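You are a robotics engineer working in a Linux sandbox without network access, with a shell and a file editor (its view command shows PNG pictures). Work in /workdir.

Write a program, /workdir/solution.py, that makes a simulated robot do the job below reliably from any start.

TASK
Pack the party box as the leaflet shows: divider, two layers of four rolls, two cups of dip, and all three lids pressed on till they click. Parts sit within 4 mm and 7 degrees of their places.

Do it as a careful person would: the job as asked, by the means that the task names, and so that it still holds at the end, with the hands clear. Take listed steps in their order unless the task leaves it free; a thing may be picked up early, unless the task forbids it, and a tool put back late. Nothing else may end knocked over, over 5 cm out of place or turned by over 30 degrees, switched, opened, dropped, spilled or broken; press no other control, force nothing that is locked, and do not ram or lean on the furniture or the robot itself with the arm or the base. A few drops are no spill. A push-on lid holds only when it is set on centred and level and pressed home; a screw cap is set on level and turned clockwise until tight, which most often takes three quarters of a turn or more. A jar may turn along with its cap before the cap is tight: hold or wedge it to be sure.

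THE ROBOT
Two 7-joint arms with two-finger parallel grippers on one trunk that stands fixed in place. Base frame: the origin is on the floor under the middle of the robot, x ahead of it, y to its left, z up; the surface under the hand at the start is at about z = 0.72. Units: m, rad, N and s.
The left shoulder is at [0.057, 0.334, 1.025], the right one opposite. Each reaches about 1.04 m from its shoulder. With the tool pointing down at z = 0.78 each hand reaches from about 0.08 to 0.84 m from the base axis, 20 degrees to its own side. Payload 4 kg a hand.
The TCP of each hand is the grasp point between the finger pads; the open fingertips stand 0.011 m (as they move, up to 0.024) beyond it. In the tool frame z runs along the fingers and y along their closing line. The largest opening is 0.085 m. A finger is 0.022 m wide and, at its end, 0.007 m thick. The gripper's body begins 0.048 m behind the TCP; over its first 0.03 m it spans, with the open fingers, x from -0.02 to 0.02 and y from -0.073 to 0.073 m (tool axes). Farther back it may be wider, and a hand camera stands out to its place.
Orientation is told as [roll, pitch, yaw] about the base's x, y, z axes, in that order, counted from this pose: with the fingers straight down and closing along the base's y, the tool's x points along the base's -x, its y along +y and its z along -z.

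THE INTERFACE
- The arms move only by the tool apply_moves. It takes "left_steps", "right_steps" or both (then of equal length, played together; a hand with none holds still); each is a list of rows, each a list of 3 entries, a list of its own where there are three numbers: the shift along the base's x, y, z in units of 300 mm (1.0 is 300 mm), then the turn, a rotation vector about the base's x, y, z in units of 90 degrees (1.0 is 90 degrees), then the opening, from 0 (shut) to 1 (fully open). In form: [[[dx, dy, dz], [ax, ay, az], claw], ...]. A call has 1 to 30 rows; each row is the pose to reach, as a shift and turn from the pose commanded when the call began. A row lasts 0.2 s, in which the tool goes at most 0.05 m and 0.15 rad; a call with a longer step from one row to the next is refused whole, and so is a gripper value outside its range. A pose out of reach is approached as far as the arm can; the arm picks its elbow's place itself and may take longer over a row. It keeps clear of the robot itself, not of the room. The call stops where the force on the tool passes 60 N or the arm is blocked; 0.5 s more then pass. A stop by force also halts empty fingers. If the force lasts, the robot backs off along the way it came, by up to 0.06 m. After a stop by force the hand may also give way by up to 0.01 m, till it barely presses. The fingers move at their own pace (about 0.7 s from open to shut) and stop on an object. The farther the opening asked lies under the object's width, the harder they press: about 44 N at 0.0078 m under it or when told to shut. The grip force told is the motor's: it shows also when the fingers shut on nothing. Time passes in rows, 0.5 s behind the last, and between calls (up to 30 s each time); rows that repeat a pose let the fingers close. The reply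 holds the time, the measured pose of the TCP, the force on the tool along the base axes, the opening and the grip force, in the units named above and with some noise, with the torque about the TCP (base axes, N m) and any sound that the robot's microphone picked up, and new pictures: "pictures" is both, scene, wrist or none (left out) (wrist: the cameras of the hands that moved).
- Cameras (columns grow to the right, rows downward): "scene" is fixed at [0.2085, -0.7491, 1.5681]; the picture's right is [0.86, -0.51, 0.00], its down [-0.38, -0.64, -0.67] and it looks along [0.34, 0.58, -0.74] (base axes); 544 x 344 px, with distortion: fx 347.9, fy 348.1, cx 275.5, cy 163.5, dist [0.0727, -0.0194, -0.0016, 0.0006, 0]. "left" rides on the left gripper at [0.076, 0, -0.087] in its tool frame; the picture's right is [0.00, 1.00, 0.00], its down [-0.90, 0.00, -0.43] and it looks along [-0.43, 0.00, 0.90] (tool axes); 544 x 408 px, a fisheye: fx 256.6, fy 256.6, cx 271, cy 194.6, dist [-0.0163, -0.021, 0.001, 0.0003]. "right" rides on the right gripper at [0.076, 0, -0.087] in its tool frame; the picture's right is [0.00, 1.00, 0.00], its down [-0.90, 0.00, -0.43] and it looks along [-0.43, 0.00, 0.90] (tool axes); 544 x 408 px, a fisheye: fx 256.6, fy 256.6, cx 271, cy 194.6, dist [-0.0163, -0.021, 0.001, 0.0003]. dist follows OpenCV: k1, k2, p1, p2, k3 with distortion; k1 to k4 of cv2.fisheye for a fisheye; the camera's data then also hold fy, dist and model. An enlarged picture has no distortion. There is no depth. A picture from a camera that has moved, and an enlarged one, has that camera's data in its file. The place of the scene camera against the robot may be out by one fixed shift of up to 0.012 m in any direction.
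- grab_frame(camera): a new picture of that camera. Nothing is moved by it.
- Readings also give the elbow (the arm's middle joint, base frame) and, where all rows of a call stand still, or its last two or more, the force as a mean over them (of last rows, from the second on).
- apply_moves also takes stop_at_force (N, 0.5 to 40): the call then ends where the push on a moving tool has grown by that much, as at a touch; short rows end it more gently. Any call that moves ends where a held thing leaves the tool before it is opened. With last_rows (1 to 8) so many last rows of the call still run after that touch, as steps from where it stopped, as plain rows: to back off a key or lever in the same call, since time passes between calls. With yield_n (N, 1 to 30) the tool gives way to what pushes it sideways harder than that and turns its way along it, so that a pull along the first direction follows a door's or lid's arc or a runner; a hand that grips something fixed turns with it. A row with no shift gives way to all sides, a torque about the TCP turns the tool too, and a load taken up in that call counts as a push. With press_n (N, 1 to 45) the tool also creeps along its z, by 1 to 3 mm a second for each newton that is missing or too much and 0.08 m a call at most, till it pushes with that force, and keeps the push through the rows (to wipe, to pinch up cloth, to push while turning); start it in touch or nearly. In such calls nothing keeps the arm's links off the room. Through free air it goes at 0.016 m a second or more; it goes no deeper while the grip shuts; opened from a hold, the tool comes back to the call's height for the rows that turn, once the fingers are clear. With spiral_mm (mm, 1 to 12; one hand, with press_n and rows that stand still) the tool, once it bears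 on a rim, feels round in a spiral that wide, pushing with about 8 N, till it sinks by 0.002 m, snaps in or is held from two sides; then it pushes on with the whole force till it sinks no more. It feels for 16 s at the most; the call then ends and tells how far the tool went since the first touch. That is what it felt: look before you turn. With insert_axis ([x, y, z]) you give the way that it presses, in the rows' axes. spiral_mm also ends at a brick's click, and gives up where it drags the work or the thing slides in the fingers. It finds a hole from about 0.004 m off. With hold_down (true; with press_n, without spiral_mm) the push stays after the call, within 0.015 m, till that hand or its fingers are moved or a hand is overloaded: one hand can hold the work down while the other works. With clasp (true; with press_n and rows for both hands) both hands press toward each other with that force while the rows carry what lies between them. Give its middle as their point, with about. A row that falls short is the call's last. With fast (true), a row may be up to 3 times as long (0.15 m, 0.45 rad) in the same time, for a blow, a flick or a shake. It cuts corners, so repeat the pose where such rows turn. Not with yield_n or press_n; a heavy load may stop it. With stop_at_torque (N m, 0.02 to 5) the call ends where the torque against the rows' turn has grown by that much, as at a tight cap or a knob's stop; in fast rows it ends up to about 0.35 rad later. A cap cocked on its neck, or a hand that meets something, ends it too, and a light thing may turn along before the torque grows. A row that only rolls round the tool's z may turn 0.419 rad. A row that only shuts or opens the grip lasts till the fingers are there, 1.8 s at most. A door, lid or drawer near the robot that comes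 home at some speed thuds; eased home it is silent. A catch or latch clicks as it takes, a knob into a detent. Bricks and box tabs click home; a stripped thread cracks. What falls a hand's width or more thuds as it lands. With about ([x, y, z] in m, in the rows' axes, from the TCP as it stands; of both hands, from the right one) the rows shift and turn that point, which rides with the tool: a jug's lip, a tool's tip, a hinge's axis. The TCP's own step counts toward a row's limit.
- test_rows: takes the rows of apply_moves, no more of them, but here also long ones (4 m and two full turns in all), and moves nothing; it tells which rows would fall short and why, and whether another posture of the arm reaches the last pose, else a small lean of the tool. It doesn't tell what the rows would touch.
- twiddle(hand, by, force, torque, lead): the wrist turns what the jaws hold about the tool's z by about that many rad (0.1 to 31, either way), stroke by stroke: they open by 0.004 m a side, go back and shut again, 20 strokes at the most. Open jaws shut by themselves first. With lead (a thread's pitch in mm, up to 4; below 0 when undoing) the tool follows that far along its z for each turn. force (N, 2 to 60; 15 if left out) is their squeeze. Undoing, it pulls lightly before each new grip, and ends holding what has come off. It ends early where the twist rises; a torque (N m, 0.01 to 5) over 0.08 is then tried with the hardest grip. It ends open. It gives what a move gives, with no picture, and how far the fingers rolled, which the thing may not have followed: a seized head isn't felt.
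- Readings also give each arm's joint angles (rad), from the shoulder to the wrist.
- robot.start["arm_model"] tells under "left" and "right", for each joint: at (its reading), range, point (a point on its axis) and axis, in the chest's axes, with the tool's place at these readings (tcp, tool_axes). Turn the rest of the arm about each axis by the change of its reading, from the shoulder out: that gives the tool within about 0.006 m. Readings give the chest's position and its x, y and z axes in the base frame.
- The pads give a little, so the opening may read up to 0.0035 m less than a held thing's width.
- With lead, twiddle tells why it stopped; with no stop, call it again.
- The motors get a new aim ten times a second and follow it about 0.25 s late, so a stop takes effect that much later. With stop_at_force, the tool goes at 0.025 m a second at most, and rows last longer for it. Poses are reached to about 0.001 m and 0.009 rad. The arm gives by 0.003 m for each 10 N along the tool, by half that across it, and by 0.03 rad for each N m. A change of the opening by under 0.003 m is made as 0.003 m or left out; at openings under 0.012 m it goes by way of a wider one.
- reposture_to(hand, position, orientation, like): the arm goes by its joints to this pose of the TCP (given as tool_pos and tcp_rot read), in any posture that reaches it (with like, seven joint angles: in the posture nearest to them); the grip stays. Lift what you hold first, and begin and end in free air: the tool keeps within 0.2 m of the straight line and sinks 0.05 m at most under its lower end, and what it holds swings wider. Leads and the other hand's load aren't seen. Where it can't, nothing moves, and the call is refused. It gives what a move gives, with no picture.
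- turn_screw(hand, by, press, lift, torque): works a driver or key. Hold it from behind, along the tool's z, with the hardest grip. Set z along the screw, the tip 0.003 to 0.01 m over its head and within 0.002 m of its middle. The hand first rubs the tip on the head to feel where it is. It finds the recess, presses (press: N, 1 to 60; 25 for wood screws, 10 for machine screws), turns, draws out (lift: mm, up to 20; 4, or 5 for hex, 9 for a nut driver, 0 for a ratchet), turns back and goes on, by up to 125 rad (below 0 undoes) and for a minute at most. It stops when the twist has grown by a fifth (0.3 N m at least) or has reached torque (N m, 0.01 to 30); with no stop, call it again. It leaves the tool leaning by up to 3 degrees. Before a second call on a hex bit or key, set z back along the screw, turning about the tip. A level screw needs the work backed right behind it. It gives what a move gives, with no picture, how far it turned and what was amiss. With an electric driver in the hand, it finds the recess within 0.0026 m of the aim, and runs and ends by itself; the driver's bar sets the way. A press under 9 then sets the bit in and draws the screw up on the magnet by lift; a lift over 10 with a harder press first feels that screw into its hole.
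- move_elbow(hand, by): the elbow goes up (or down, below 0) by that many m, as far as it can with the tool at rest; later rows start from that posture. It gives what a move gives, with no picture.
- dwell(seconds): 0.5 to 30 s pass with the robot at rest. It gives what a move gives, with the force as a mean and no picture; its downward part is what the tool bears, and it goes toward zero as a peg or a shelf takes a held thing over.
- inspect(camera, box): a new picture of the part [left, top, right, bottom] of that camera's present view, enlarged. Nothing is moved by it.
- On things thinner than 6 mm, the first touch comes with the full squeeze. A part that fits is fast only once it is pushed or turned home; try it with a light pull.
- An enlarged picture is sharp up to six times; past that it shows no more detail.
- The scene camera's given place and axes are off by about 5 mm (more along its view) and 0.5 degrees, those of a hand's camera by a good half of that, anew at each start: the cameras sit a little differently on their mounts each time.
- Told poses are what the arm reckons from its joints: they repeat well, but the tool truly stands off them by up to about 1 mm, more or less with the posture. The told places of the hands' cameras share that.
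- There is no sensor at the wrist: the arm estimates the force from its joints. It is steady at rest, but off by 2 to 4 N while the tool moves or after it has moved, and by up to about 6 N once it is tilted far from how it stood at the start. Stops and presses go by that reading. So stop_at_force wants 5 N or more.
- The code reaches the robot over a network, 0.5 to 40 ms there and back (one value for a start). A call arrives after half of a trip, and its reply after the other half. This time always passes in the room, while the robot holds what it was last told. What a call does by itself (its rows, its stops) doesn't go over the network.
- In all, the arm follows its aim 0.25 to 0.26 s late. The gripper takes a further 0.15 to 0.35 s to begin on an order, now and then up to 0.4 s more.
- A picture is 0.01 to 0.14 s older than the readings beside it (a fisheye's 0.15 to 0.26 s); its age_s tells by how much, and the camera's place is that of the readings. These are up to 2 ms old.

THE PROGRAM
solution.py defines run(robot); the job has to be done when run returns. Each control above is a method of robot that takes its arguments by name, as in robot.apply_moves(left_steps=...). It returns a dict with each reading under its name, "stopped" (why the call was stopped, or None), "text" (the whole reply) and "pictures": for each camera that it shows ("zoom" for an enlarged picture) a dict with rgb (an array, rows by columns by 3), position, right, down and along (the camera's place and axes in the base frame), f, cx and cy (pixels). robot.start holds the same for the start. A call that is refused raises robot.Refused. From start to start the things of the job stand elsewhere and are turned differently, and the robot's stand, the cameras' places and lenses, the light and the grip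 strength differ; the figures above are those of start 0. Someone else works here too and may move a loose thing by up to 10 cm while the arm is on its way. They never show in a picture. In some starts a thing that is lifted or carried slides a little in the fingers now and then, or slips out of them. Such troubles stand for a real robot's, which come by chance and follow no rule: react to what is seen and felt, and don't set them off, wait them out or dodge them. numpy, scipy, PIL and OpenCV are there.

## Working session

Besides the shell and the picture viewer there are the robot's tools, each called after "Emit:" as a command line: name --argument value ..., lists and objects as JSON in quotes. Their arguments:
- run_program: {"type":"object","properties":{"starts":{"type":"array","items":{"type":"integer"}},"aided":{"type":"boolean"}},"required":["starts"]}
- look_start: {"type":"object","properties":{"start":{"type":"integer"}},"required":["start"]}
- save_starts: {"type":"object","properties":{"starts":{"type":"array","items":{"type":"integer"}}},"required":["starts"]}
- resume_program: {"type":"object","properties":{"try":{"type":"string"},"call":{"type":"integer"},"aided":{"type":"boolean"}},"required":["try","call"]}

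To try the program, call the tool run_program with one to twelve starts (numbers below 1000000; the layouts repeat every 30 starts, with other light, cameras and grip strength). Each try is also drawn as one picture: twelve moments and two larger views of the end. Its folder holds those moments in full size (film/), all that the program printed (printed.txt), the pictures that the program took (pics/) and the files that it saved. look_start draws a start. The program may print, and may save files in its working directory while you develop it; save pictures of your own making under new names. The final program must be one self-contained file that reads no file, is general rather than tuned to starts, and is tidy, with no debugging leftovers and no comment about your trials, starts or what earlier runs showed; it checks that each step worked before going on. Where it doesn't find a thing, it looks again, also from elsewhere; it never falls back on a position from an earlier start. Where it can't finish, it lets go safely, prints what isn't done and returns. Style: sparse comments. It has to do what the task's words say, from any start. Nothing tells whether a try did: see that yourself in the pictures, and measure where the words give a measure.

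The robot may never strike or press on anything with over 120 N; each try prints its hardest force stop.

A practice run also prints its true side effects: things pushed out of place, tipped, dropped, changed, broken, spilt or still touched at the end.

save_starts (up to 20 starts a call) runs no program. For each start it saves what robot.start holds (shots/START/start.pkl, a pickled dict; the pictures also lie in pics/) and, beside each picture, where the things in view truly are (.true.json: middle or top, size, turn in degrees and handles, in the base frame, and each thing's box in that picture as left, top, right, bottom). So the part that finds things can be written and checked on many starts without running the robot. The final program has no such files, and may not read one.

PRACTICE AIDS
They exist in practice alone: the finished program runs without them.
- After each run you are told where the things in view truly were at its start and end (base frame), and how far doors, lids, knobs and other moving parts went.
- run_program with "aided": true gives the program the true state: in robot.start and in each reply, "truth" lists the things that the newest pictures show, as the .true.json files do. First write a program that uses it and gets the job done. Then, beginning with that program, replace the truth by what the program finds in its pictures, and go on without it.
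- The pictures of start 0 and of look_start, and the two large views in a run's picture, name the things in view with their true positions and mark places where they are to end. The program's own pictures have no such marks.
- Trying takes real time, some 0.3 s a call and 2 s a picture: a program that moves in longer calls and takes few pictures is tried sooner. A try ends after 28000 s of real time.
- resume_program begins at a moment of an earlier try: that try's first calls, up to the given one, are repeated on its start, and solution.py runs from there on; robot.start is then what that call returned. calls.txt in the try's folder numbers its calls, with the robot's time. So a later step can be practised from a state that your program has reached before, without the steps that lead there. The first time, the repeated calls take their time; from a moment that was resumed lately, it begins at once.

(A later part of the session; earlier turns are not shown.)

View /workdir/pics/m.png

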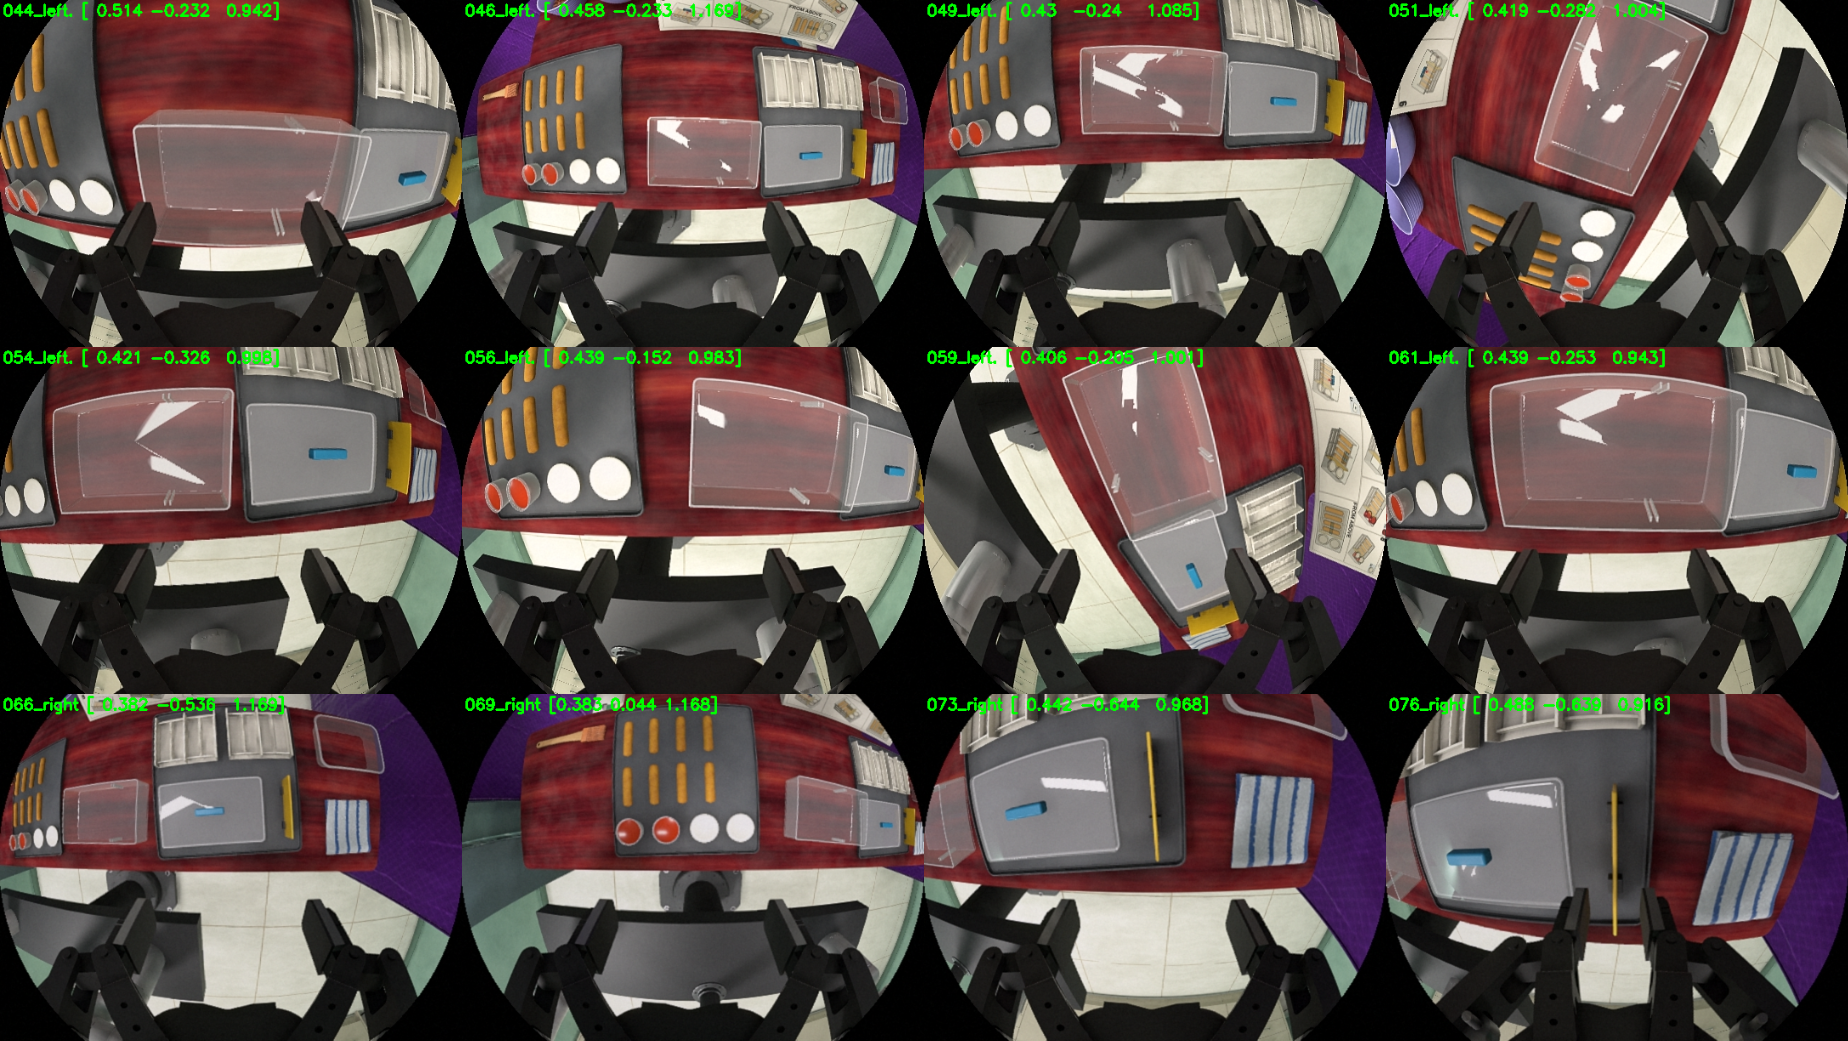

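Emit:
run_program --starts '[248,249,250,251,252,253,254,255,256,257,258,259]'

```text
start 248: the program ran to its end; ended at 729 s after 581 calls; force stops 0; side effects: none; picture: runs/077_start248/film.png
truly, at the start (base frame, m): party box middle [0.436, -0.247, 0.751], turned -88.0 degrees; divider middle [0.355, -0.637, 0.751], turned -90.0 degrees; fluted liner middle [0.518, -0.445, 0.737], turned -90.0 degrees; fried party roll middle [0.528, 0.178, 0.734], turned 0.0 degrees; fried party roll middle [0.529, 0.123, 0.734], turned 0.0 degrees; fried party roll middle [0.529, 0.068, 0.734], turned 0.0 degrees; fried party roll middle [0.53, 0.013, 0.734], turned 0.0 degrees; fluted liner middle [0.518, -0.595, 0.737], turned -90.0 degrees; fried party roll middle [0.421, 0.177, 0.734], turned 0.0 degrees; fried party roll middle [0.422, 0.122, 0.734], turned 0.0 degrees; fried party roll middle [0.422, 0.067, 0.734], turned 0.0 degrees; fried party roll middle [0.423, 0.012, 0.734], turned 0.0 degrees; dip cup middle [0.329, 0.17, 0.742], turned -90.0 degrees; dip cup middle [0.33, 0.097, 0.742], turned -90.0 degrees; cup lid middle [0.331, 0.024, 0.728], turned -90.0 degrees; cup lid middle [0.331, -0.049, 0.728], turned -90.0 degrees
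truly, at the end (base frame, m): party box middle [0.438, -0.247, 0.751], turned -88.0 degrees; divider middle [0.439, -0.283, 0.751], turned -88.0 degrees; fluted liner middle [0.436, -0.213, 0.737], turned -88.0 degrees; fried party roll middle [0.439, -0.258, 0.762], turned 2.0 degrees; fried party roll middle [0.436, -0.198, 0.762], turned 2.0 degrees; fried party roll middle [0.439, -0.261, 0.736], turned 2.0 degrees; fried party roll middle [0.436, -0.197, 0.736], turned 2.0 degrees; fluted liner middle [0.436, -0.213, 0.763], turned -87.0 degrees; fried party roll middle [0.434, -0.167, 0.762], turned 3.0 degrees; fried party roll middle [0.439, -0.229, 0.762], turned 1.0 degrees; fried party roll middle [0.434, -0.165, 0.736], turned 2.0 degrees; fried party roll middle [0.439, -0.229, 0.736], turned 2.0 degrees; dip cup middle [0.47, -0.314, 0.742], turned -132.0 degrees; dip cup middle [0.412, -0.317, 0.742], turned -53.0 degrees; cup lid middle [0.47, -0.314, 0.758], turned -42.0 degrees; cup lid middle [0.412, -0.317, 0.758], turned -31.0 degrees
The liner slipped from the hand.
The liner has to be taken anew.
The box is packed and all three lids clicked.

start 249: the program ran to its end; ended at 802 s after 648 calls; force stops 0; side effects: none; picture: runs/077_start249/film.png
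truly, at the start (base frame, m): party box middle [0.522, -0.188, 0.751], turned -87.0 degrees; divider middle [0.455, -0.587, 0.751], turned -90.0 degrees; fluted liner middle [0.618, -0.395, 0.737], turned -90.0 degrees; fried party roll middle [0.603, 0.234, 0.734], turned 0.0 degrees; fried party roll middle [0.603, 0.179, 0.734], turned 0.0 degrees; fried party roll middle [0.603, 0.124, 0.734], turned 0.0 degrees; fried party roll middle [0.603, 0.069, 0.734], turned 0.0 degrees; fluted liner middle [0.618, -0.545, 0.737], turned -90.0 degrees; fried party roll middle [0.496, 0.234, 0.734], turned 0.0 degrees; fried party roll middle [0.496, 0.179, 0.734], turned 0.0 degrees; fried party roll middle [0.496, 0.124, 0.734], turned 0.0 degrees; fried party roll middle [0.496, 0.069, 0.734], turned 0.0 degrees; dip cup middle [0.404, 0.227, 0.742], turned -90.0 degrees; dip cup middle [0.404, 0.154, 0.742], turned -90.0 degrees; cup lid middle [0.404, 0.081, 0.728], turned -90.0 degrees; cup lid middle [0.405, 0.008, 0.728], turned -90.0 degrees
truly, at the end (base frame, m): party box middle [0.524, -0.187, 0.751], turned -87.0 degrees; divider middle [0.526, -0.221, 0.751], turned -87.0 degrees; fluted liner middle [0.524, -0.151, 0.763], turned -87.0 degrees; fried party roll middle [0.525, -0.199, 0.762], turned 3.0 degrees; fried party roll middle [0.522, -0.135, 0.762], turned 3.0 degrees; fried party roll middle [0.525, -0.167, 0.762], turned 3.0 degrees; fluted liner middle [0.522, -0.153, 0.737], turned -86.0 degrees; fried party roll middle [0.52, -0.105, 0.762], turned 3.0 degrees; dip cup middle [0.499, -0.256, 0.742], turned -87.0 degrees; dip cup middle [0.558, -0.253, 0.742], turned -52.0 degrees; cup lid middle [0.499, -0.256, 0.758], turned -52.0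 degrees; cup lid middle [0.558, -0.253, 0.758], turned -31.0 degrees; party box lid middle [0.524, -0.187, 0.789], turned -87.0 degrees
The cup lid has to be taken anew.
The box is packed and all three lids clicked.

start 250: the program ran to its end; ended at 810 s after 617 calls; force stops 0; side effects: none; picture: runs/077_start250/film.png
truly, at the start (base frame, m): party box middle [0.419, -0.181, 0.751], turned -93.0 degrees; divider middle [0.355, -0.587, 0.751], turned -90.0 degrees; fluted liner middle [0.518, -0.395, 0.737], turned -90.0 degrees; fried party roll middle [0.517, 0.225, 0.734], turned 0.0 degrees; fried party roll middle [0.517, 0.17, 0.734], turned 0.0 degrees; fried party roll middle [0.517, 0.115, 0.734], turned 0.0 degrees; fried party roll middle [0.517, 0.06, 0.734], turned 0.0 degrees; fluted liner middle [0.518, -0.545, 0.737], turned -90.0 degrees; fried party roll middle [0.41, 0.225, 0.734], turned 0.0 degrees; fried party roll middle [0.41, 0.17, 0.734], turned 0.0 degrees; fried party roll middle [0.41, 0.115, 0.734], turned 0.0 degrees; fried party roll middle [0.41, 0.06, 0.734], turned 0.0 degrees; dip cup middle [0.318, 0.219, 0.742], turned -90.0 degrees; dip cup middle [0.318, 0.146, 0.742], turned -90.0 degrees; cup lid middle [0.318, 0.073, 0.728], turned -90.0 degrees; cup lid middle [0.318, 0.0, 0.728], turned -90.0 degrees
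truly, at the end (base frame, m): party box middle [0.421, -0.181, 0.751], turned -93.0 degrees; divider middle [0.42, -0.216, 0.751], turned -93.0 degrees; fluted liner middle [0.423, -0.145, 0.763], turned -93.0 degrees; fried party roll middle [0.42, -0.192, 0.762], turned -3.0 degrees; fried party roll middle [0.422, -0.13, 0.762], turned -3.0 degrees; fluted liner middle [0.423, -0.145, 0.737], turned -93.0 degrees; fried party roll middle [0.424, -0.1, 0.762], turned -3.0 degrees; fried party roll middle [0.423, -0.16, 0.762], turned -4.0 degrees; dip cup middle [0.448, -0.25, 0.742], turned -138.0 degrees; dip cup middle [0.389, -0.248, 0.742], turned -58.0 degrees; cup lid middle [0.389, -0.248, 0.758], turned -48.0 degrees; cup lid middle [0.448, -0.25, 0.758], turned -35.0 degrees; party box lid middle [0.421, -0.181, 0.789], turned -93.0 degrees
The box is packed and all three lids clicked.

start 251: the program ran to its end; ended at 718 s after 562 calls; force stops 0; side effects: none; picture: runs/077_start251/film.png
truly, at the start (base frame, m): party box middle [0.421, -0.185, 0.751], turned -85.0 degrees; divider middle [0.357, -0.579, 0.751], turned -91.0 degrees; fluted liner middle [0.523, -0.389, 0.737], turned -91.0 degrees; fried party roll middle [0.52, 0.225, 0.734], turned 3.0 degrees; fried party roll middle [0.523, 0.17, 0.734], turned 3.0 degrees; fried party roll middle [0.526, 0.116, 0.734], turned 3.0 degrees; fried party roll middle [0.529, 0.061, 0.734], turned 3.0 degrees; fluted liner middle [0.521, -0.539, 0.737], turned -91.0 degrees; fried party roll middle [0.413, 0.22, 0.734], turned 3.0 degrees; fried party roll middle [0.416, 0.165, 0.734], turned 3.0 degrees; fried party roll middle [0.419, 0.11, 0.734], turned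 3.0 degrees; fried party roll middle [0.422, 0.055, 0.734], turned 3.0 degrees; dip cup middle [0.321, 0.208, 0.742], turned -87.0 degrees; dip cup middle [0.325, 0.136, 0.742], turned -87.0 degrees; cup lid middle [0.329, 0.063, 0.728], turned -87.0 degrees; cup lid middle [0.333, -0.01, 0.728], turned -87.0 degrees
truly, at the end (base frame, m): party box middle [0.422, -0.185, 0.751], turned -85.0 degrees; divider middle [0.426, -0.22, 0.751], turned -85.0 degrees; fluted liner middle [0.42, -0.15, 0.763], turned -85.0 degrees; fried party roll middle [0.422, -0.197, 0.762], turned 5.0 degrees; fried party roll middle [0.419, -0.134, 0.762], turned 5.0 degrees; fluted liner middle [0.419, -0.15, 0.737], turned -85.0 degrees; fried party roll middle [0.415, -0.106, 0.762], turned 5.0 degrees; fried party roll middle [0.421, -0.166, 0.762], turned 5.0 degrees; dip cup middle [0.457, -0.25, 0.742], turned -125.0 degrees; dip cup middle [0.4, -0.255, 0.742], turned -51.0 degrees; cup lid middle [0.4, -0.255, 0.758], turned -30.0 degrees; cup lid middle [0.457, -0.25, 0.758], turned -31.0 degrees; party box lid middle [0.422, -0.185, 0.789], turned -85.0 degrees
The box is packed and all three lids clicked.

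start 252: the program ran to its end; ended at 736 s after 574 calls; force stops 0; side effects: none; picture: runs/077_start252/film.png
truly, at the start (base frame, m): party box middle [0.383, -0.193, 0.751], turned -94.0 degrees; divider middle [0.305, -0.587, 0.751], turned -90.0 degrees; fluted liner middle [0.468, -0.395, 0.737], turned -90.0 degrees; fried party roll middle [0.463, 0.232, 0.734], turned 0.0 degrees; fried party roll middle [0.463, 0.177, 0.734], turned 0.0 degrees; fried party roll middle [0.463, 0.122, 0.734], turned 0.0 degrees; fried party roll middle [0.463, 0.067, 0.734], turned 0.0 degrees; fluted liner middle [0.468, -0.545, 0.737], turned -90.0 degrees; fried party roll middle [0.356, 0.232, 0.734], turned 0.0 degrees; fried party roll middle [0.356, 0.177, 0.734], turned 0.0 degrees; fried party roll middle [0.356, 0.122, 0.734], turned 0.0 degrees; fried party roll middle [0.356, 0.067, 0.734], turned 0.0 degrees; dip cup middle [0.264, 0.227, 0.742], turned -90.0 degrees; dip cup middle [0.264, 0.154, 0.742], turned -90.0 degrees; cup lid middle [0.264, 0.081, 0.728], turned -90.0 degrees; cup lid middle [0.264, 0.008, 0.728], turned -90.0 degrees
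truly, at the end (base frame, m): party box middle [0.386, -0.193, 0.751], turned -94.0 degrees; divider middle [0.383, -0.228, 0.751], turned -94.0 degrees; fluted liner middle [0.387, -0.157, 0.737], turned -94.0 degrees; fried party roll middle [0.392, -0.113, 0.762], turned -4.0 degrees; fried party roll middle [0.388, -0.175, 0.762], turned -4.0 degrees; fried party roll middle [0.391, -0.113, 0.736], turned -4.0 degrees; fried party roll middle [0.387, -0.175, 0.736], turned -4.0 degrees; fluted liner middle [0.388, -0.158, 0.763], turned -94.0 degrees; fried party roll middle [0.389, -0.143, 0.762], turned -4.0 degrees; fried party roll middle [0.385, -0.204, 0.736], turned -3.0 degrees; fried party roll middle [0.389, -0.142, 0.736], turned -4.0 degrees; fried party roll middle [0.386, -0.204, 0.762], turned -3.0 degrees; dip cup middle [0.411, -0.262, 0.742], turned -140.0 degrees; dip cup middle [0.352, -0.259, 0.742], turned -60.0 degrees; cup lid middle [0.352, -0.259, 0.758], turned -49.0 degrees; cup lid middle [0.411, -0.262, 0.758], turned -36.0 degrees
The liner has to be taken anew.
The box is packed and all three lids clicked.

start 253: the program ran to its end; ended at 717 s after 562 calls; force stops 0; side effects: none; picture: runs/077_start253/film.png
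truly, at the start (base frame, m): party box middle [0.52, -0.136, 0.751], turned -92.0 degrees; divider middle [0.455, -0.537, 0.751], turned -90.0 degrees; fluted liner middle [0.618, -0.345, 0.737], turned -90.0 degrees; fried party roll middle [0.605, 0.277, 0.734], turned 3.0 degrees; fried party roll middle [0.608, 0.222, 0.734], turned 3.0 degrees; fried party roll middle [0.611, 0.167, 0.734], turned 3.0 degrees; fried party roll middle [0.614, 0.112, 0.734], turned 3.0 degrees; fluted liner middle [0.618, -0.495, 0.737], turned -90.0 degrees; fried party roll middle [0.498, 0.271, 0.734], turned 3.0 degrees; fried party roll middle [0.501, 0.216, 0.734], turned 3.0 degrees; fried party roll middle [0.504, 0.161, 0.734], turned 3.0 degrees; fried party roll middle [0.507, 0.106, 0.734], turned 3.0 degrees; dip cup middle [0.407, 0.26, 0.742], turned -87.0 degrees; dip cup middle [0.411, 0.187, 0.742], turned -87.0 degrees; cup lid middle [0.415, 0.114, 0.728], turned -87.0 degrees; cup lid middle [0.419, 0.041, 0.728], turned -87.0 degrees
truly, at the end (base frame, m): party box middle [0.524, -0.134, 0.751], turned -92.0 degrees; divider middle [0.523, -0.169, 0.751], turned -92.0 degrees; fluted liner middle [0.525, -0.1, 0.737], turned -92.0 degrees; fried party roll middle [0.523, -0.146, 0.762], turned -2.0 degrees; fried party roll middle [0.524, -0.085, 0.762], turned -2.0 degrees; fluted liner middle [0.524, -0.1, 0.763], turned -92.0 degrees; fried party roll middle [0.525, -0.054, 0.762], turned -2.0 degrees; fried party roll middle [0.523, -0.114, 0.762], turned -2.0 degrees; dip cup middle [0.492, -0.203, 0.742], turned -57.0 degrees; dip cup middle [0.551, -0.203, 0.742], turned -124.0 degrees; cup lid middle [0.551, -0.203, 0.758], turned -43.0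 degrees; cup lid middle [0.492, -0.203, 0.758], turned -147.0 degrees; party box lid middle [0.524, -0.134, 0.789], turned -92.0 degrees
The box is packed and all three lids clicked.

start 254: the program ran to its end; ended at 755 s after 580 calls; force stops 0; side effects: none; picture: runs/077_start254/film.png
truly, at the start (base frame, m): party box middle [0.583, -0.242, 0.751], turned -93.0 degrees; divider middle [0.505, -0.637, 0.751], turned -90.0 degrees; fluted liner middle [0.668, -0.445, 0.737], turned -90.0 degrees; fried party roll middle [0.667, 0.175, 0.734], turned 0.0 degrees; fried party roll middle [0.667, 0.12, 0.734], turned 0.0 degrees; fried party roll middle [0.667, 0.065, 0.734], turned 0.0 degrees; fried party roll middle [0.667, 0.01, 0.734], turned 0.0 degrees; fluted liner middle [0.668, -0.595, 0.737], turned -90.0 degrees; fried party roll middle [0.56, 0.175, 0.734], turned 0.0 degrees; fried party roll middle [0.56, 0.12, 0.734], turned 0.0 degrees; fried party roll middle [0.56, 0.065, 0.734], turned 0.0 degrees; fried party roll middle [0.56, 0.01, 0.734], turned 0.0 degrees; dip cup middle [0.468, 0.169, 0.742], turned -90.0 degrees; dip cup middle [0.468, 0.096, 0.742], turned -90.0 degrees; cup lid middle [0.468, 0.023, 0.728], turned -90.0 degrees; cup lid middle [0.468, -0.05, 0.728], turned -90.0 degrees
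truly, at the end (base frame, m): party box middle [0.586, -0.241, 0.751], turned -93.0 degrees; divider middle [0.584, -0.276, 0.751], turned -93.0 degrees; fluted liner middle [0.588, -0.206, 0.737], turned -93.0 degrees; fried party roll middle [0.586, -0.252, 0.762], turned -3.0 degrees; fried party roll middle [0.59, -0.159, 0.762], turned -4.0 degrees; fried party roll middle [0.59, -0.191, 0.762], turned -3.0 degrees; fluted liner middle [0.587, -0.206, 0.763], turned -93.0 degrees; fried party roll middle [0.586, -0.222, 0.762], turned -5.0 degrees; dip cup middle [0.553, -0.308, 0.742], turned -60.0 degrees; dip cup middle [0.611, -0.31, 0.742], turned -138.0 degrees; cup lid middle [0.553, -0.308, 0.758], turned -93.0 degrees; cup lid middle [0.611, -0.31, 0.758], turned -35.0 degrees; party box lid middle [0.586, -0.241, 0.789], turned -93.0 degrees
The box is packed and all three lids clicked.

start 255: the program ran to its end; ended at 827 s after 651 calls; force stops 0; side effects: none; picture: runs/077_start255/film.png
truly, at the start (base frame, m): party box middle [0.466, -0.249, 0.751], turned -90.0 degrees; divider middle [0.405, -0.637, 0.751], turned -90.0 degrees; fluted liner middle [0.568, -0.445, 0.737], turned -90.0 degrees; fried party roll middle [0.57, 0.175, 0.734], turned 1.0 degrees; fried party roll middle [0.571, 0.12, 0.734], turned 1.0 degrees; fried party roll middle [0.572, 0.065, 0.734], turned 1.0 degrees; fried party roll middle [0.573, 0.01, 0.734], turned 1.0 degrees; fluted liner middle [0.568, -0.595, 0.737], turned -90.0 degrees; fried party roll middle [0.463, 0.174, 0.734], turned 1.0 degrees; fried party roll middle [0.464, 0.119, 0.734], turned 1.0 degrees; fried party roll middle [0.465, 0.064, 0.734],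 turned 1.0 degrees; fried party roll middle [0.466, 0.009, 0.734], turned 1.0 degrees; dip cup middle [0.371, 0.166, 0.742], turned -89.0 degrees; dip cup middle [0.372, 0.093, 0.742], turned -89.0 degrees; cup lid middle [0.374, 0.02, 0.728], turned -89.0 degrees; cup lid middle [0.375, -0.053, 0.728], turned -89.0 degrees
truly, at the end (base frame, m): party box middle [0.468, -0.249, 0.751], turned -89.0 degrees; divider middle [0.469, -0.284, 0.751], turned -89.0 degrees; fluted liner middle [0.47, -0.214, 0.737], turned -89.0 degrees; fried party roll middle [0.469, -0.26, 0.762], turned 1.0 degrees; fried party roll middle [0.467, -0.199, 0.762], turned 2.0 degrees; fried party roll middle [0.469, -0.262, 0.736], turned 1.0 degrees; fried party roll middle [0.469, -0.198, 0.736], turned 1.0 degrees; fluted liner middle [0.467, -0.214, 0.763], turned -89.0 degrees; fried party roll middle [0.467, -0.169, 0.762], turned 1.0 degrees; fried party roll middle [0.466, -0.23, 0.762], turned 0.0 degrees; fried party roll middle [0.469, -0.167, 0.736], turned 1.0 degrees; fried party roll middle [0.469, -0.23, 0.736], turned 1.0 degrees; dip cup middle [0.499, -0.317, 0.742], turned -133.0 degrees; dip cup middle [0.44, -0.318, 0.742], turned -53.0 degrees; cup lid middle [0.44, -0.318, 0.758], turned -43.0 degrees; cup lid middle [0.499, -0.317, 0.758], turned -43.0 degrees
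The box is packed and all three lids clicked.

start 256: the program ran to its end; ended at 766 s after 601 calls; force stops 0; side effects: none; picture: runs/077_start256/film.png
truly, at the start (base frame, m): party box middle [0.476, -0.184, 0.751], turned -94.0 degrees; divider middle [0.405, -0.587, 0.751], turned -90.0 degrees; fluted liner middle [0.568, -0.395, 0.737], turned -90.0 degrees; fried party roll middle [0.567, 0.225, 0.734], turned 0.0 degrees; fried party roll middle [0.567, 0.17, 0.734], turned 0.0 degrees; fried party roll middle [0.567, 0.115, 0.734], turned 0.0 degrees; fried party roll middle [0.567, 0.06, 0.734], turned 0.0 degrees; fluted liner middle [0.568, -0.545, 0.737], turned -90.0 degrees; fried party roll middle [0.46, 0.225, 0.734], turned 0.0 degrees; fried party roll middle [0.46, 0.17, 0.734], turned 0.0 degrees; fried party roll middle [0.46, 0.115, 0.734], turned 0.0 degrees; fried party roll middle [0.46, 0.06, 0.734], turned 0.0 degrees; dip cup middle [0.368, 0.219, 0.742], turned -90.0 degrees; dip cup middle [0.368, 0.146, 0.742], turned -90.0 degrees; cup lid middle [0.368, 0.073, 0.728], turned -90.0 degrees; cup lid middle [0.368, 0.0, 0.728], turned -90.0 degrees
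truly, at the end (base frame, m): party box middle [0.479, -0.185, 0.751], turned -94.0 degrees; divider middle [0.476, -0.22, 0.751], turned -94.0 degrees; fluted liner middle [0.48, -0.15, 0.763], turned -94.0 degrees; fried party roll middle [0.478, -0.196, 0.762], turned -4.0 degrees; fried party roll middle [0.483, -0.105, 0.762], turned -3.0 degrees; fluted liner middle [0.481, -0.149, 0.737], turned -94.0 degrees; fried party roll middle [0.483, -0.134, 0.762], turned -4.0 degrees; fried party roll middle [0.481, -0.167, 0.762], turned -4.0 degrees; dip cup middle [0.446, -0.251, 0.742], turned -139.0 degrees; dip cup middle [0.504, -0.254, 0.742], turned -61.0 degrees; cup lid middle [0.504, -0.254, 0.758], turned -49.0 degrees; cup lid middle [0.446, -0.251, 0.758], turned -35.0 degrees; party box lid middle [0.479, -0.185, 0.789], turned -94.0 degrees
The box is packed and all three lids clicked.

start 257: the program ran to its end; ended at 163 s after 88 calls; force stops 0; side effects: none; picture: runs/077_start257/film.png
truly, at the start (base frame, m): party box middle [0.47, -0.144, 0.751], turned -87.0 degrees; divider middle [0.407, -0.536, 0.751], turned -90.0 degrees; fluted liner middle [0.569, -0.344, 0.737], turned -90.0 degrees; fried party roll middle [0.567, 0.275, 0.734], turned 0.0 degrees; fried party roll middle [0.567, 0.22, 0.734], turned 0.0 degrees; fried party roll middle [0.567, 0.165, 0.734], turned 0.0 degrees; fried party roll middle [0.567, 0.11, 0.734], turned 0.0 degrees; fluted liner middle [0.57, -0.494, 0.737], turned -90.0 degrees; fried party roll middle [0.46, 0.275, 0.734], turned 0.0 degrees; fried party roll middle [0.46, 0.22, 0.734], turned 0.0 degrees; fried party roll middle [0.46, 0.165, 0.734], turned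 0.0 degrees; fried party roll middle [0.46, 0.11, 0.734], turned 0.0 degrees; dip cup middle [0.368, 0.269, 0.742], turned -90.0 degrees; dip cup middle [0.368, 0.196, 0.742], turned -90.0 degrees; cup lid middle [0.368, 0.123, 0.728], turned -90.0 degrees; cup lid middle [0.368, 0.05, 0.728], turned -90.0 degrees
truly, at the end (base frame, m): party box middle [0.47, -0.144, 0.751], turned -87.0 degrees; divider middle [0.407, -0.429, 0.747], turned -87.0 degrees; fluted liner middle [0.569, -0.344, 0.737], turned -90.0 degrees; fried party roll middle [0.567, 0.275, 0.734], turned 0.0 degrees; fried party roll middle [0.567, 0.22, 0.734], turned 0.0 degrees; fried party roll middle [0.567, 0.165, 0.734], turned 0.0 degrees; fried party roll middle [0.567, 0.11, 0.734], turned 0.0 degrees; fluted liner middle [0.57, -0.494, 0.737], turned -90.0 degrees; fried party roll middle [0.46, 0.275, 0.734], turned 0.0 degrees; fried party roll middle [0.46, 0.22, 0.734], turned 0.0 degrees; fried party roll middle [0.46, 0.165, 0.734], turned 0.0 degrees; fried party roll middle [0.46, 0.11, 0.734], turned 0.0 degrees; dip cup middle [0.368, 0.269, 0.742], turned -90.0 degrees; dip cup middle [0.368, 0.196, 0.742], turned -90.0 degrees; cup lid middle [0.368, 0.123, 0.728], turned -90.0 degrees; cup lid middle [0.368, 0.05, 0.728], turned -90.0 degrees
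The divider slipped from the hand.
The divider slipped from the hand.
Stopped: no divider to be found. Not done: divider, liner 1, roll 1 of layer 1, roll 2 of layer 1, roll 3 of layer 1, roll 4 of layer 1, evening out layer 1, liner 2, roll 1 of layer 2, roll 2 of layer 2, roll 3 of layer 2, roll 4 of layer 2, evening out layer 2, cup 1, cup 2, cup lid 1, cup lid 2, box lid

start 258: the program ran to its end; ended at 824 s after 650 calls; force stops 0; side effects: none; picture: runs/077_start258/film.png
truly, at the start (base frame, m): party box middle [0.485, -0.18, 0.751], turned -90.0 degrees; divider middle [0.395, -0.575, 0.751], turned -93.0 degrees; fluted liner middle [0.568, -0.392, 0.737], turned -93.0 degrees; fried party roll middle [0.567, 0.225, 0.734], turned 0.0 degrees; fried party roll middle [0.567, 0.17, 0.734], turned 0.0 degrees; fried party roll middle [0.567, 0.115, 0.734], turned 0.0 degrees; fried party roll middle [0.567, 0.06, 0.734], turned 0.0 degrees; fluted liner middle [0.56, -0.542, 0.737], turned -93.0 degrees; fried party roll middle [0.46, 0.225, 0.734], turned 0.0 degrees; fried party roll middle [0.46, 0.17, 0.734], turned 0.0 degrees; fried party roll middle [0.46, 0.115, 0.734], turned 0.0 degrees; fried party roll middle [0.46, 0.06, 0.734], turned 0.0 degrees; dip cup middle [0.368, 0.219, 0.742], turned -90.0 degrees; dip cup middle [0.368, 0.146, 0.742], turned -90.0 degrees; cup lid middle [0.368, 0.073, 0.728], turned -90.0 degrees; cup lid middle [0.368, 0.0, 0.728], turned -90.0 degrees
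truly, at the end (base frame, m): party box middle [0.488, -0.18, 0.751], turned -90.0 degrees; divider middle [0.488, -0.215, 0.751], turned -90.0 degrees; fluted liner middle [0.488, -0.146, 0.737], turned -90.0 degrees; fried party roll middle [0.488, -0.099, 0.762], turned 1.0 degrees; fried party roll middle [0.488, -0.13, 0.762], turned 0.0 degrees; fluted liner middle [0.487, -0.145, 0.763], turned -89.0 degrees; fried party roll middle [0.49, -0.192, 0.762], turned 1.0 degrees; fried party roll middle [0.487, -0.161, 0.762], turned -2.0 degrees; dip cup middle [0.46, -0.248, 0.742], turned -90.0 degrees; dip cup middle [0.518, -0.247, 0.742], turned -134.0 degrees; cup lid middle [0.46, -0.248, 0.758], turned -57.0 degrees; cup lid middle [0.518, -0.247, 0.758], turned -27.0 degrees; party box lid middle [0.488, -0.18, 0.789], turned -90.0 degrees
The cup lid has to be taken anew.
The box is packed and all three lids clicked.

start 259: the program ran to its end; ended at 720 s after 560 calls; force stops 0; side effects: none; picture: runs/077_start259/film.png
truly, at the start (base frame, m): party box middle [0.385, -0.18, 0.751], turned -90.0 degrees; divider middle [0.305, -0.587, 0.751], turned -90.0 degrees; fluted liner middle [0.468, -0.395, 0.737], turned -90.0 degrees; fried party roll middle [0.474, 0.227, 0.734], turned -1.0 degrees; fried party roll middle [0.473, 0.172, 0.734], turned -1.0 degrees; fried party roll middle [0.472, 0.117, 0.734], turned -1.0 degrees; fried party roll middle [0.471, 0.062, 0.734], turned -1.0 degrees; fluted liner middle [0.468, -0.545, 0.737], turned -90.0 degrees; fried party roll middle [0.367, 0.228, 0.734], turned -1.0 degrees; fried party roll middle [0.366, 0.173, 0.734], turned -1.0 degrees; fried party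 roll middle [0.365, 0.118, 0.734], turned -1.0 degrees; fried party roll middle [0.364, 0.063, 0.734], turned -1.0 degrees; dip cup middle [0.275, 0.224, 0.742], turned -91.0 degrees; dip cup middle [0.274, 0.151, 0.742], turned -91.0 degrees; cup lid middle [0.273, 0.078, 0.728], turned -91.0 degrees; cup lid middle [0.271, 0.005, 0.728], turned -91.0 degrees
truly, at the end (base frame, m): party box middle [0.387, -0.18, 0.751], turned -90.0 degrees; divider middle [0.388, -0.215, 0.751], turned -90.0 degrees; fluted liner middle [0.387, -0.146, 0.763], turned -90.0 degrees; fried party roll middle [0.388, -0.191, 0.762], turned 0.0 degrees; fried party roll middle [0.387, -0.13, 0.762], turned 1.0 degrees; fried party roll middle [0.389, -0.19, 0.736], turned 0.0 degrees; fried party roll middle [0.388, -0.129, 0.736], turned 0.0 degrees; fluted liner middle [0.388, -0.145, 0.737], turned -90.0 degrees; fried party roll middle [0.387, -0.099, 0.762], turned 0.0 degrees; fried party roll middle [0.388, -0.161, 0.762], turned 1.0 degrees; fried party roll middle [0.387, -0.1, 0.736], turned 0.0 degrees; fried party roll middle [0.387, -0.16, 0.736], turned 0.0 degrees; dip cup middle [0.416, -0.25, 0.742], turned -134.0 degrees; dip cup middle [0.358, -0.248, 0.742], turned -57.0 degrees; cup lid middle [0.416, -0.25, 0.758], turned -46.0 degrees; cup lid middle [0.358, -0.248, 0.758], turned -32.0 degrees
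The box is packed and all three lids clicked.
```

```bash
cd /workdir; ls runs/077_start257 runs/077_start257/pics | head -100; cat runs/077_start257/printed.txt; cat runs/077_start257/calls.txt | cut -c1-220
```

```text
runs/077_start257:
calls.txt
film
film.png
pics
printed.txt
solution.py

runs/077_start257/pics:
000_left.json
000_left.png
000_right.json
000_right.png
000_scene.json
000_scene.png
007_right.json
007_right.png
009_right.json
009_right.png
012_right.json
012_right.png
014_right.json
014_right.png
017_right.json
017_right.png
019_right.json
019_right.png
022_right.json
022_right.png
027_left.json
027_left.png
031_left.json
031_left.png
035_left.json
035_left.png
037_left.json
037_left.png
040_left.json
040_left.png
042_left.json
042_left.png
047_right.json
047_right.png
050_right.json
050_right.png
053_right.json
053_right.png
056_right.json
056_right.png
067_right.json
067_right.png
070_right.json
070_right.png
082_right.json
082_right.png
084_right.json
084_right.png
087_right.json
087_right.png
089_right.json
089_right.png
093_right.json
093_right.png
096_right.json
096_right.png
098_right.json
098_right.png
101_right.json
101_right.png
103_right.json
103_right.png
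105_right.json
105_right.png
The divider slipped from the hand.
The divider slipped from the hand.
Stopped: no divider to be found. Not done: divider, liner 1, roll 1 of layer 1, roll 2 of layer 1, roll 3 of layer 1, roll 4 of layer 1, evening out layer 1, liner 2, roll 1 of layer 2, roll 2 of layer 2, roll 3 of layer 2, roll 4 of layer 2, evening out layer 2, cup 1, cup 2, cup lid 1, cup lid 2, box lid
1 2.3 s move_elbow
2 10.7 s reposture_to
3 18.8 s reposture_to
4 20.5 s apply_moves
5 20.6 s grab_frame
6 23.8 s apply_moves
7 23.8 s grab_frame
8 26.9 s apply_moves
9 26.9 s grab_frame
10 30.0 s apply_moves
11 30.1 s grab_frame
12 32.6 s apply_moves
13 32.6 s grab_frame
14 35.7 s apply_moves
15 35.7 s grab_frame
16 38.9 s apply_moves
17 38.9 s grab_frame
18 40.6 s apply_moves
19 44.2 s apply_moves
20 48.9 s apply_moves
21 48.9 s grab_frame
22 50.2 s move_elbow
23 53.3 s apply_moves
24 53.3 s grab_frame
25 54.7 s move_elbow
26 57.8 s apply_moves
27 57.9 s grab_frame
28 60.4 s apply_moves
29 60.4 s grab_frame
30 63.5 s apply_moves
31 63.5 s grab_frame
32 66.7 s apply_moves
33 66.7 s grab_frame
34 68.5 s apply_moves
35 72.7 s apply_moves
36 75.4 s apply_moves
37 75.5 s grab_frame
38 80.2 s apply_moves
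39 80.2 s grab_frame
40 87.6 s apply_moves
41 87.6 s grab_frame
42 89.1 s apply_moves
43 90.4 s apply_moves
44 90.5 s grab_frame
45 91.2 s apply_moves
46 93.4 s apply_moves
47 94.5 s apply_moves
48 95.6 s apply_moves
49 96.9 s apply_moves
50 98.0 s apply_moves
51 98.9 s apply_moves
52 100.6 s apply_moves
53 100.7 s grab_frame
54 101.8 s apply_moves
55 103.1 s apply_moves
56 103.1 s grab_frame
57 103.9 s apply_moves
58 106.0 s apply_moves
59 107.1 s apply_moves
60 108.2 s apply_moves
61 109.7 s apply_moves
62 111.0 s apply_moves
63 112.1 s apply_moves
64 113.0 s apply_moves
65 114.7 s apply_moves
66 114.7 s grab_frame
67 117.7 s apply_moves
68 117.7 s grab_frame
69 120.0 s apply_moves
70 120.0 s grab_frame
71 124.7 s apply_moves
72 124.7 s grab_frame
73 128.0 s move_elbow
74 133.5 s apply_moves
75 133.6 s grab_frame
76 137.3 s apply_moves
77 137.3 s grab_frame
78 140.8 s apply_moves
79 140.8 s grab_frame
80 146.2 s apply_moves
81 146.3 s grab_frame
82 150.0 s apply_moves
83 150.0 s grab_frame
84 153.7 s apply_moves
85 153.8 s grab_frame
86 159.4 s move_elbow
87 160.2 s apply_moves
88 162.6 s apply_moves
```

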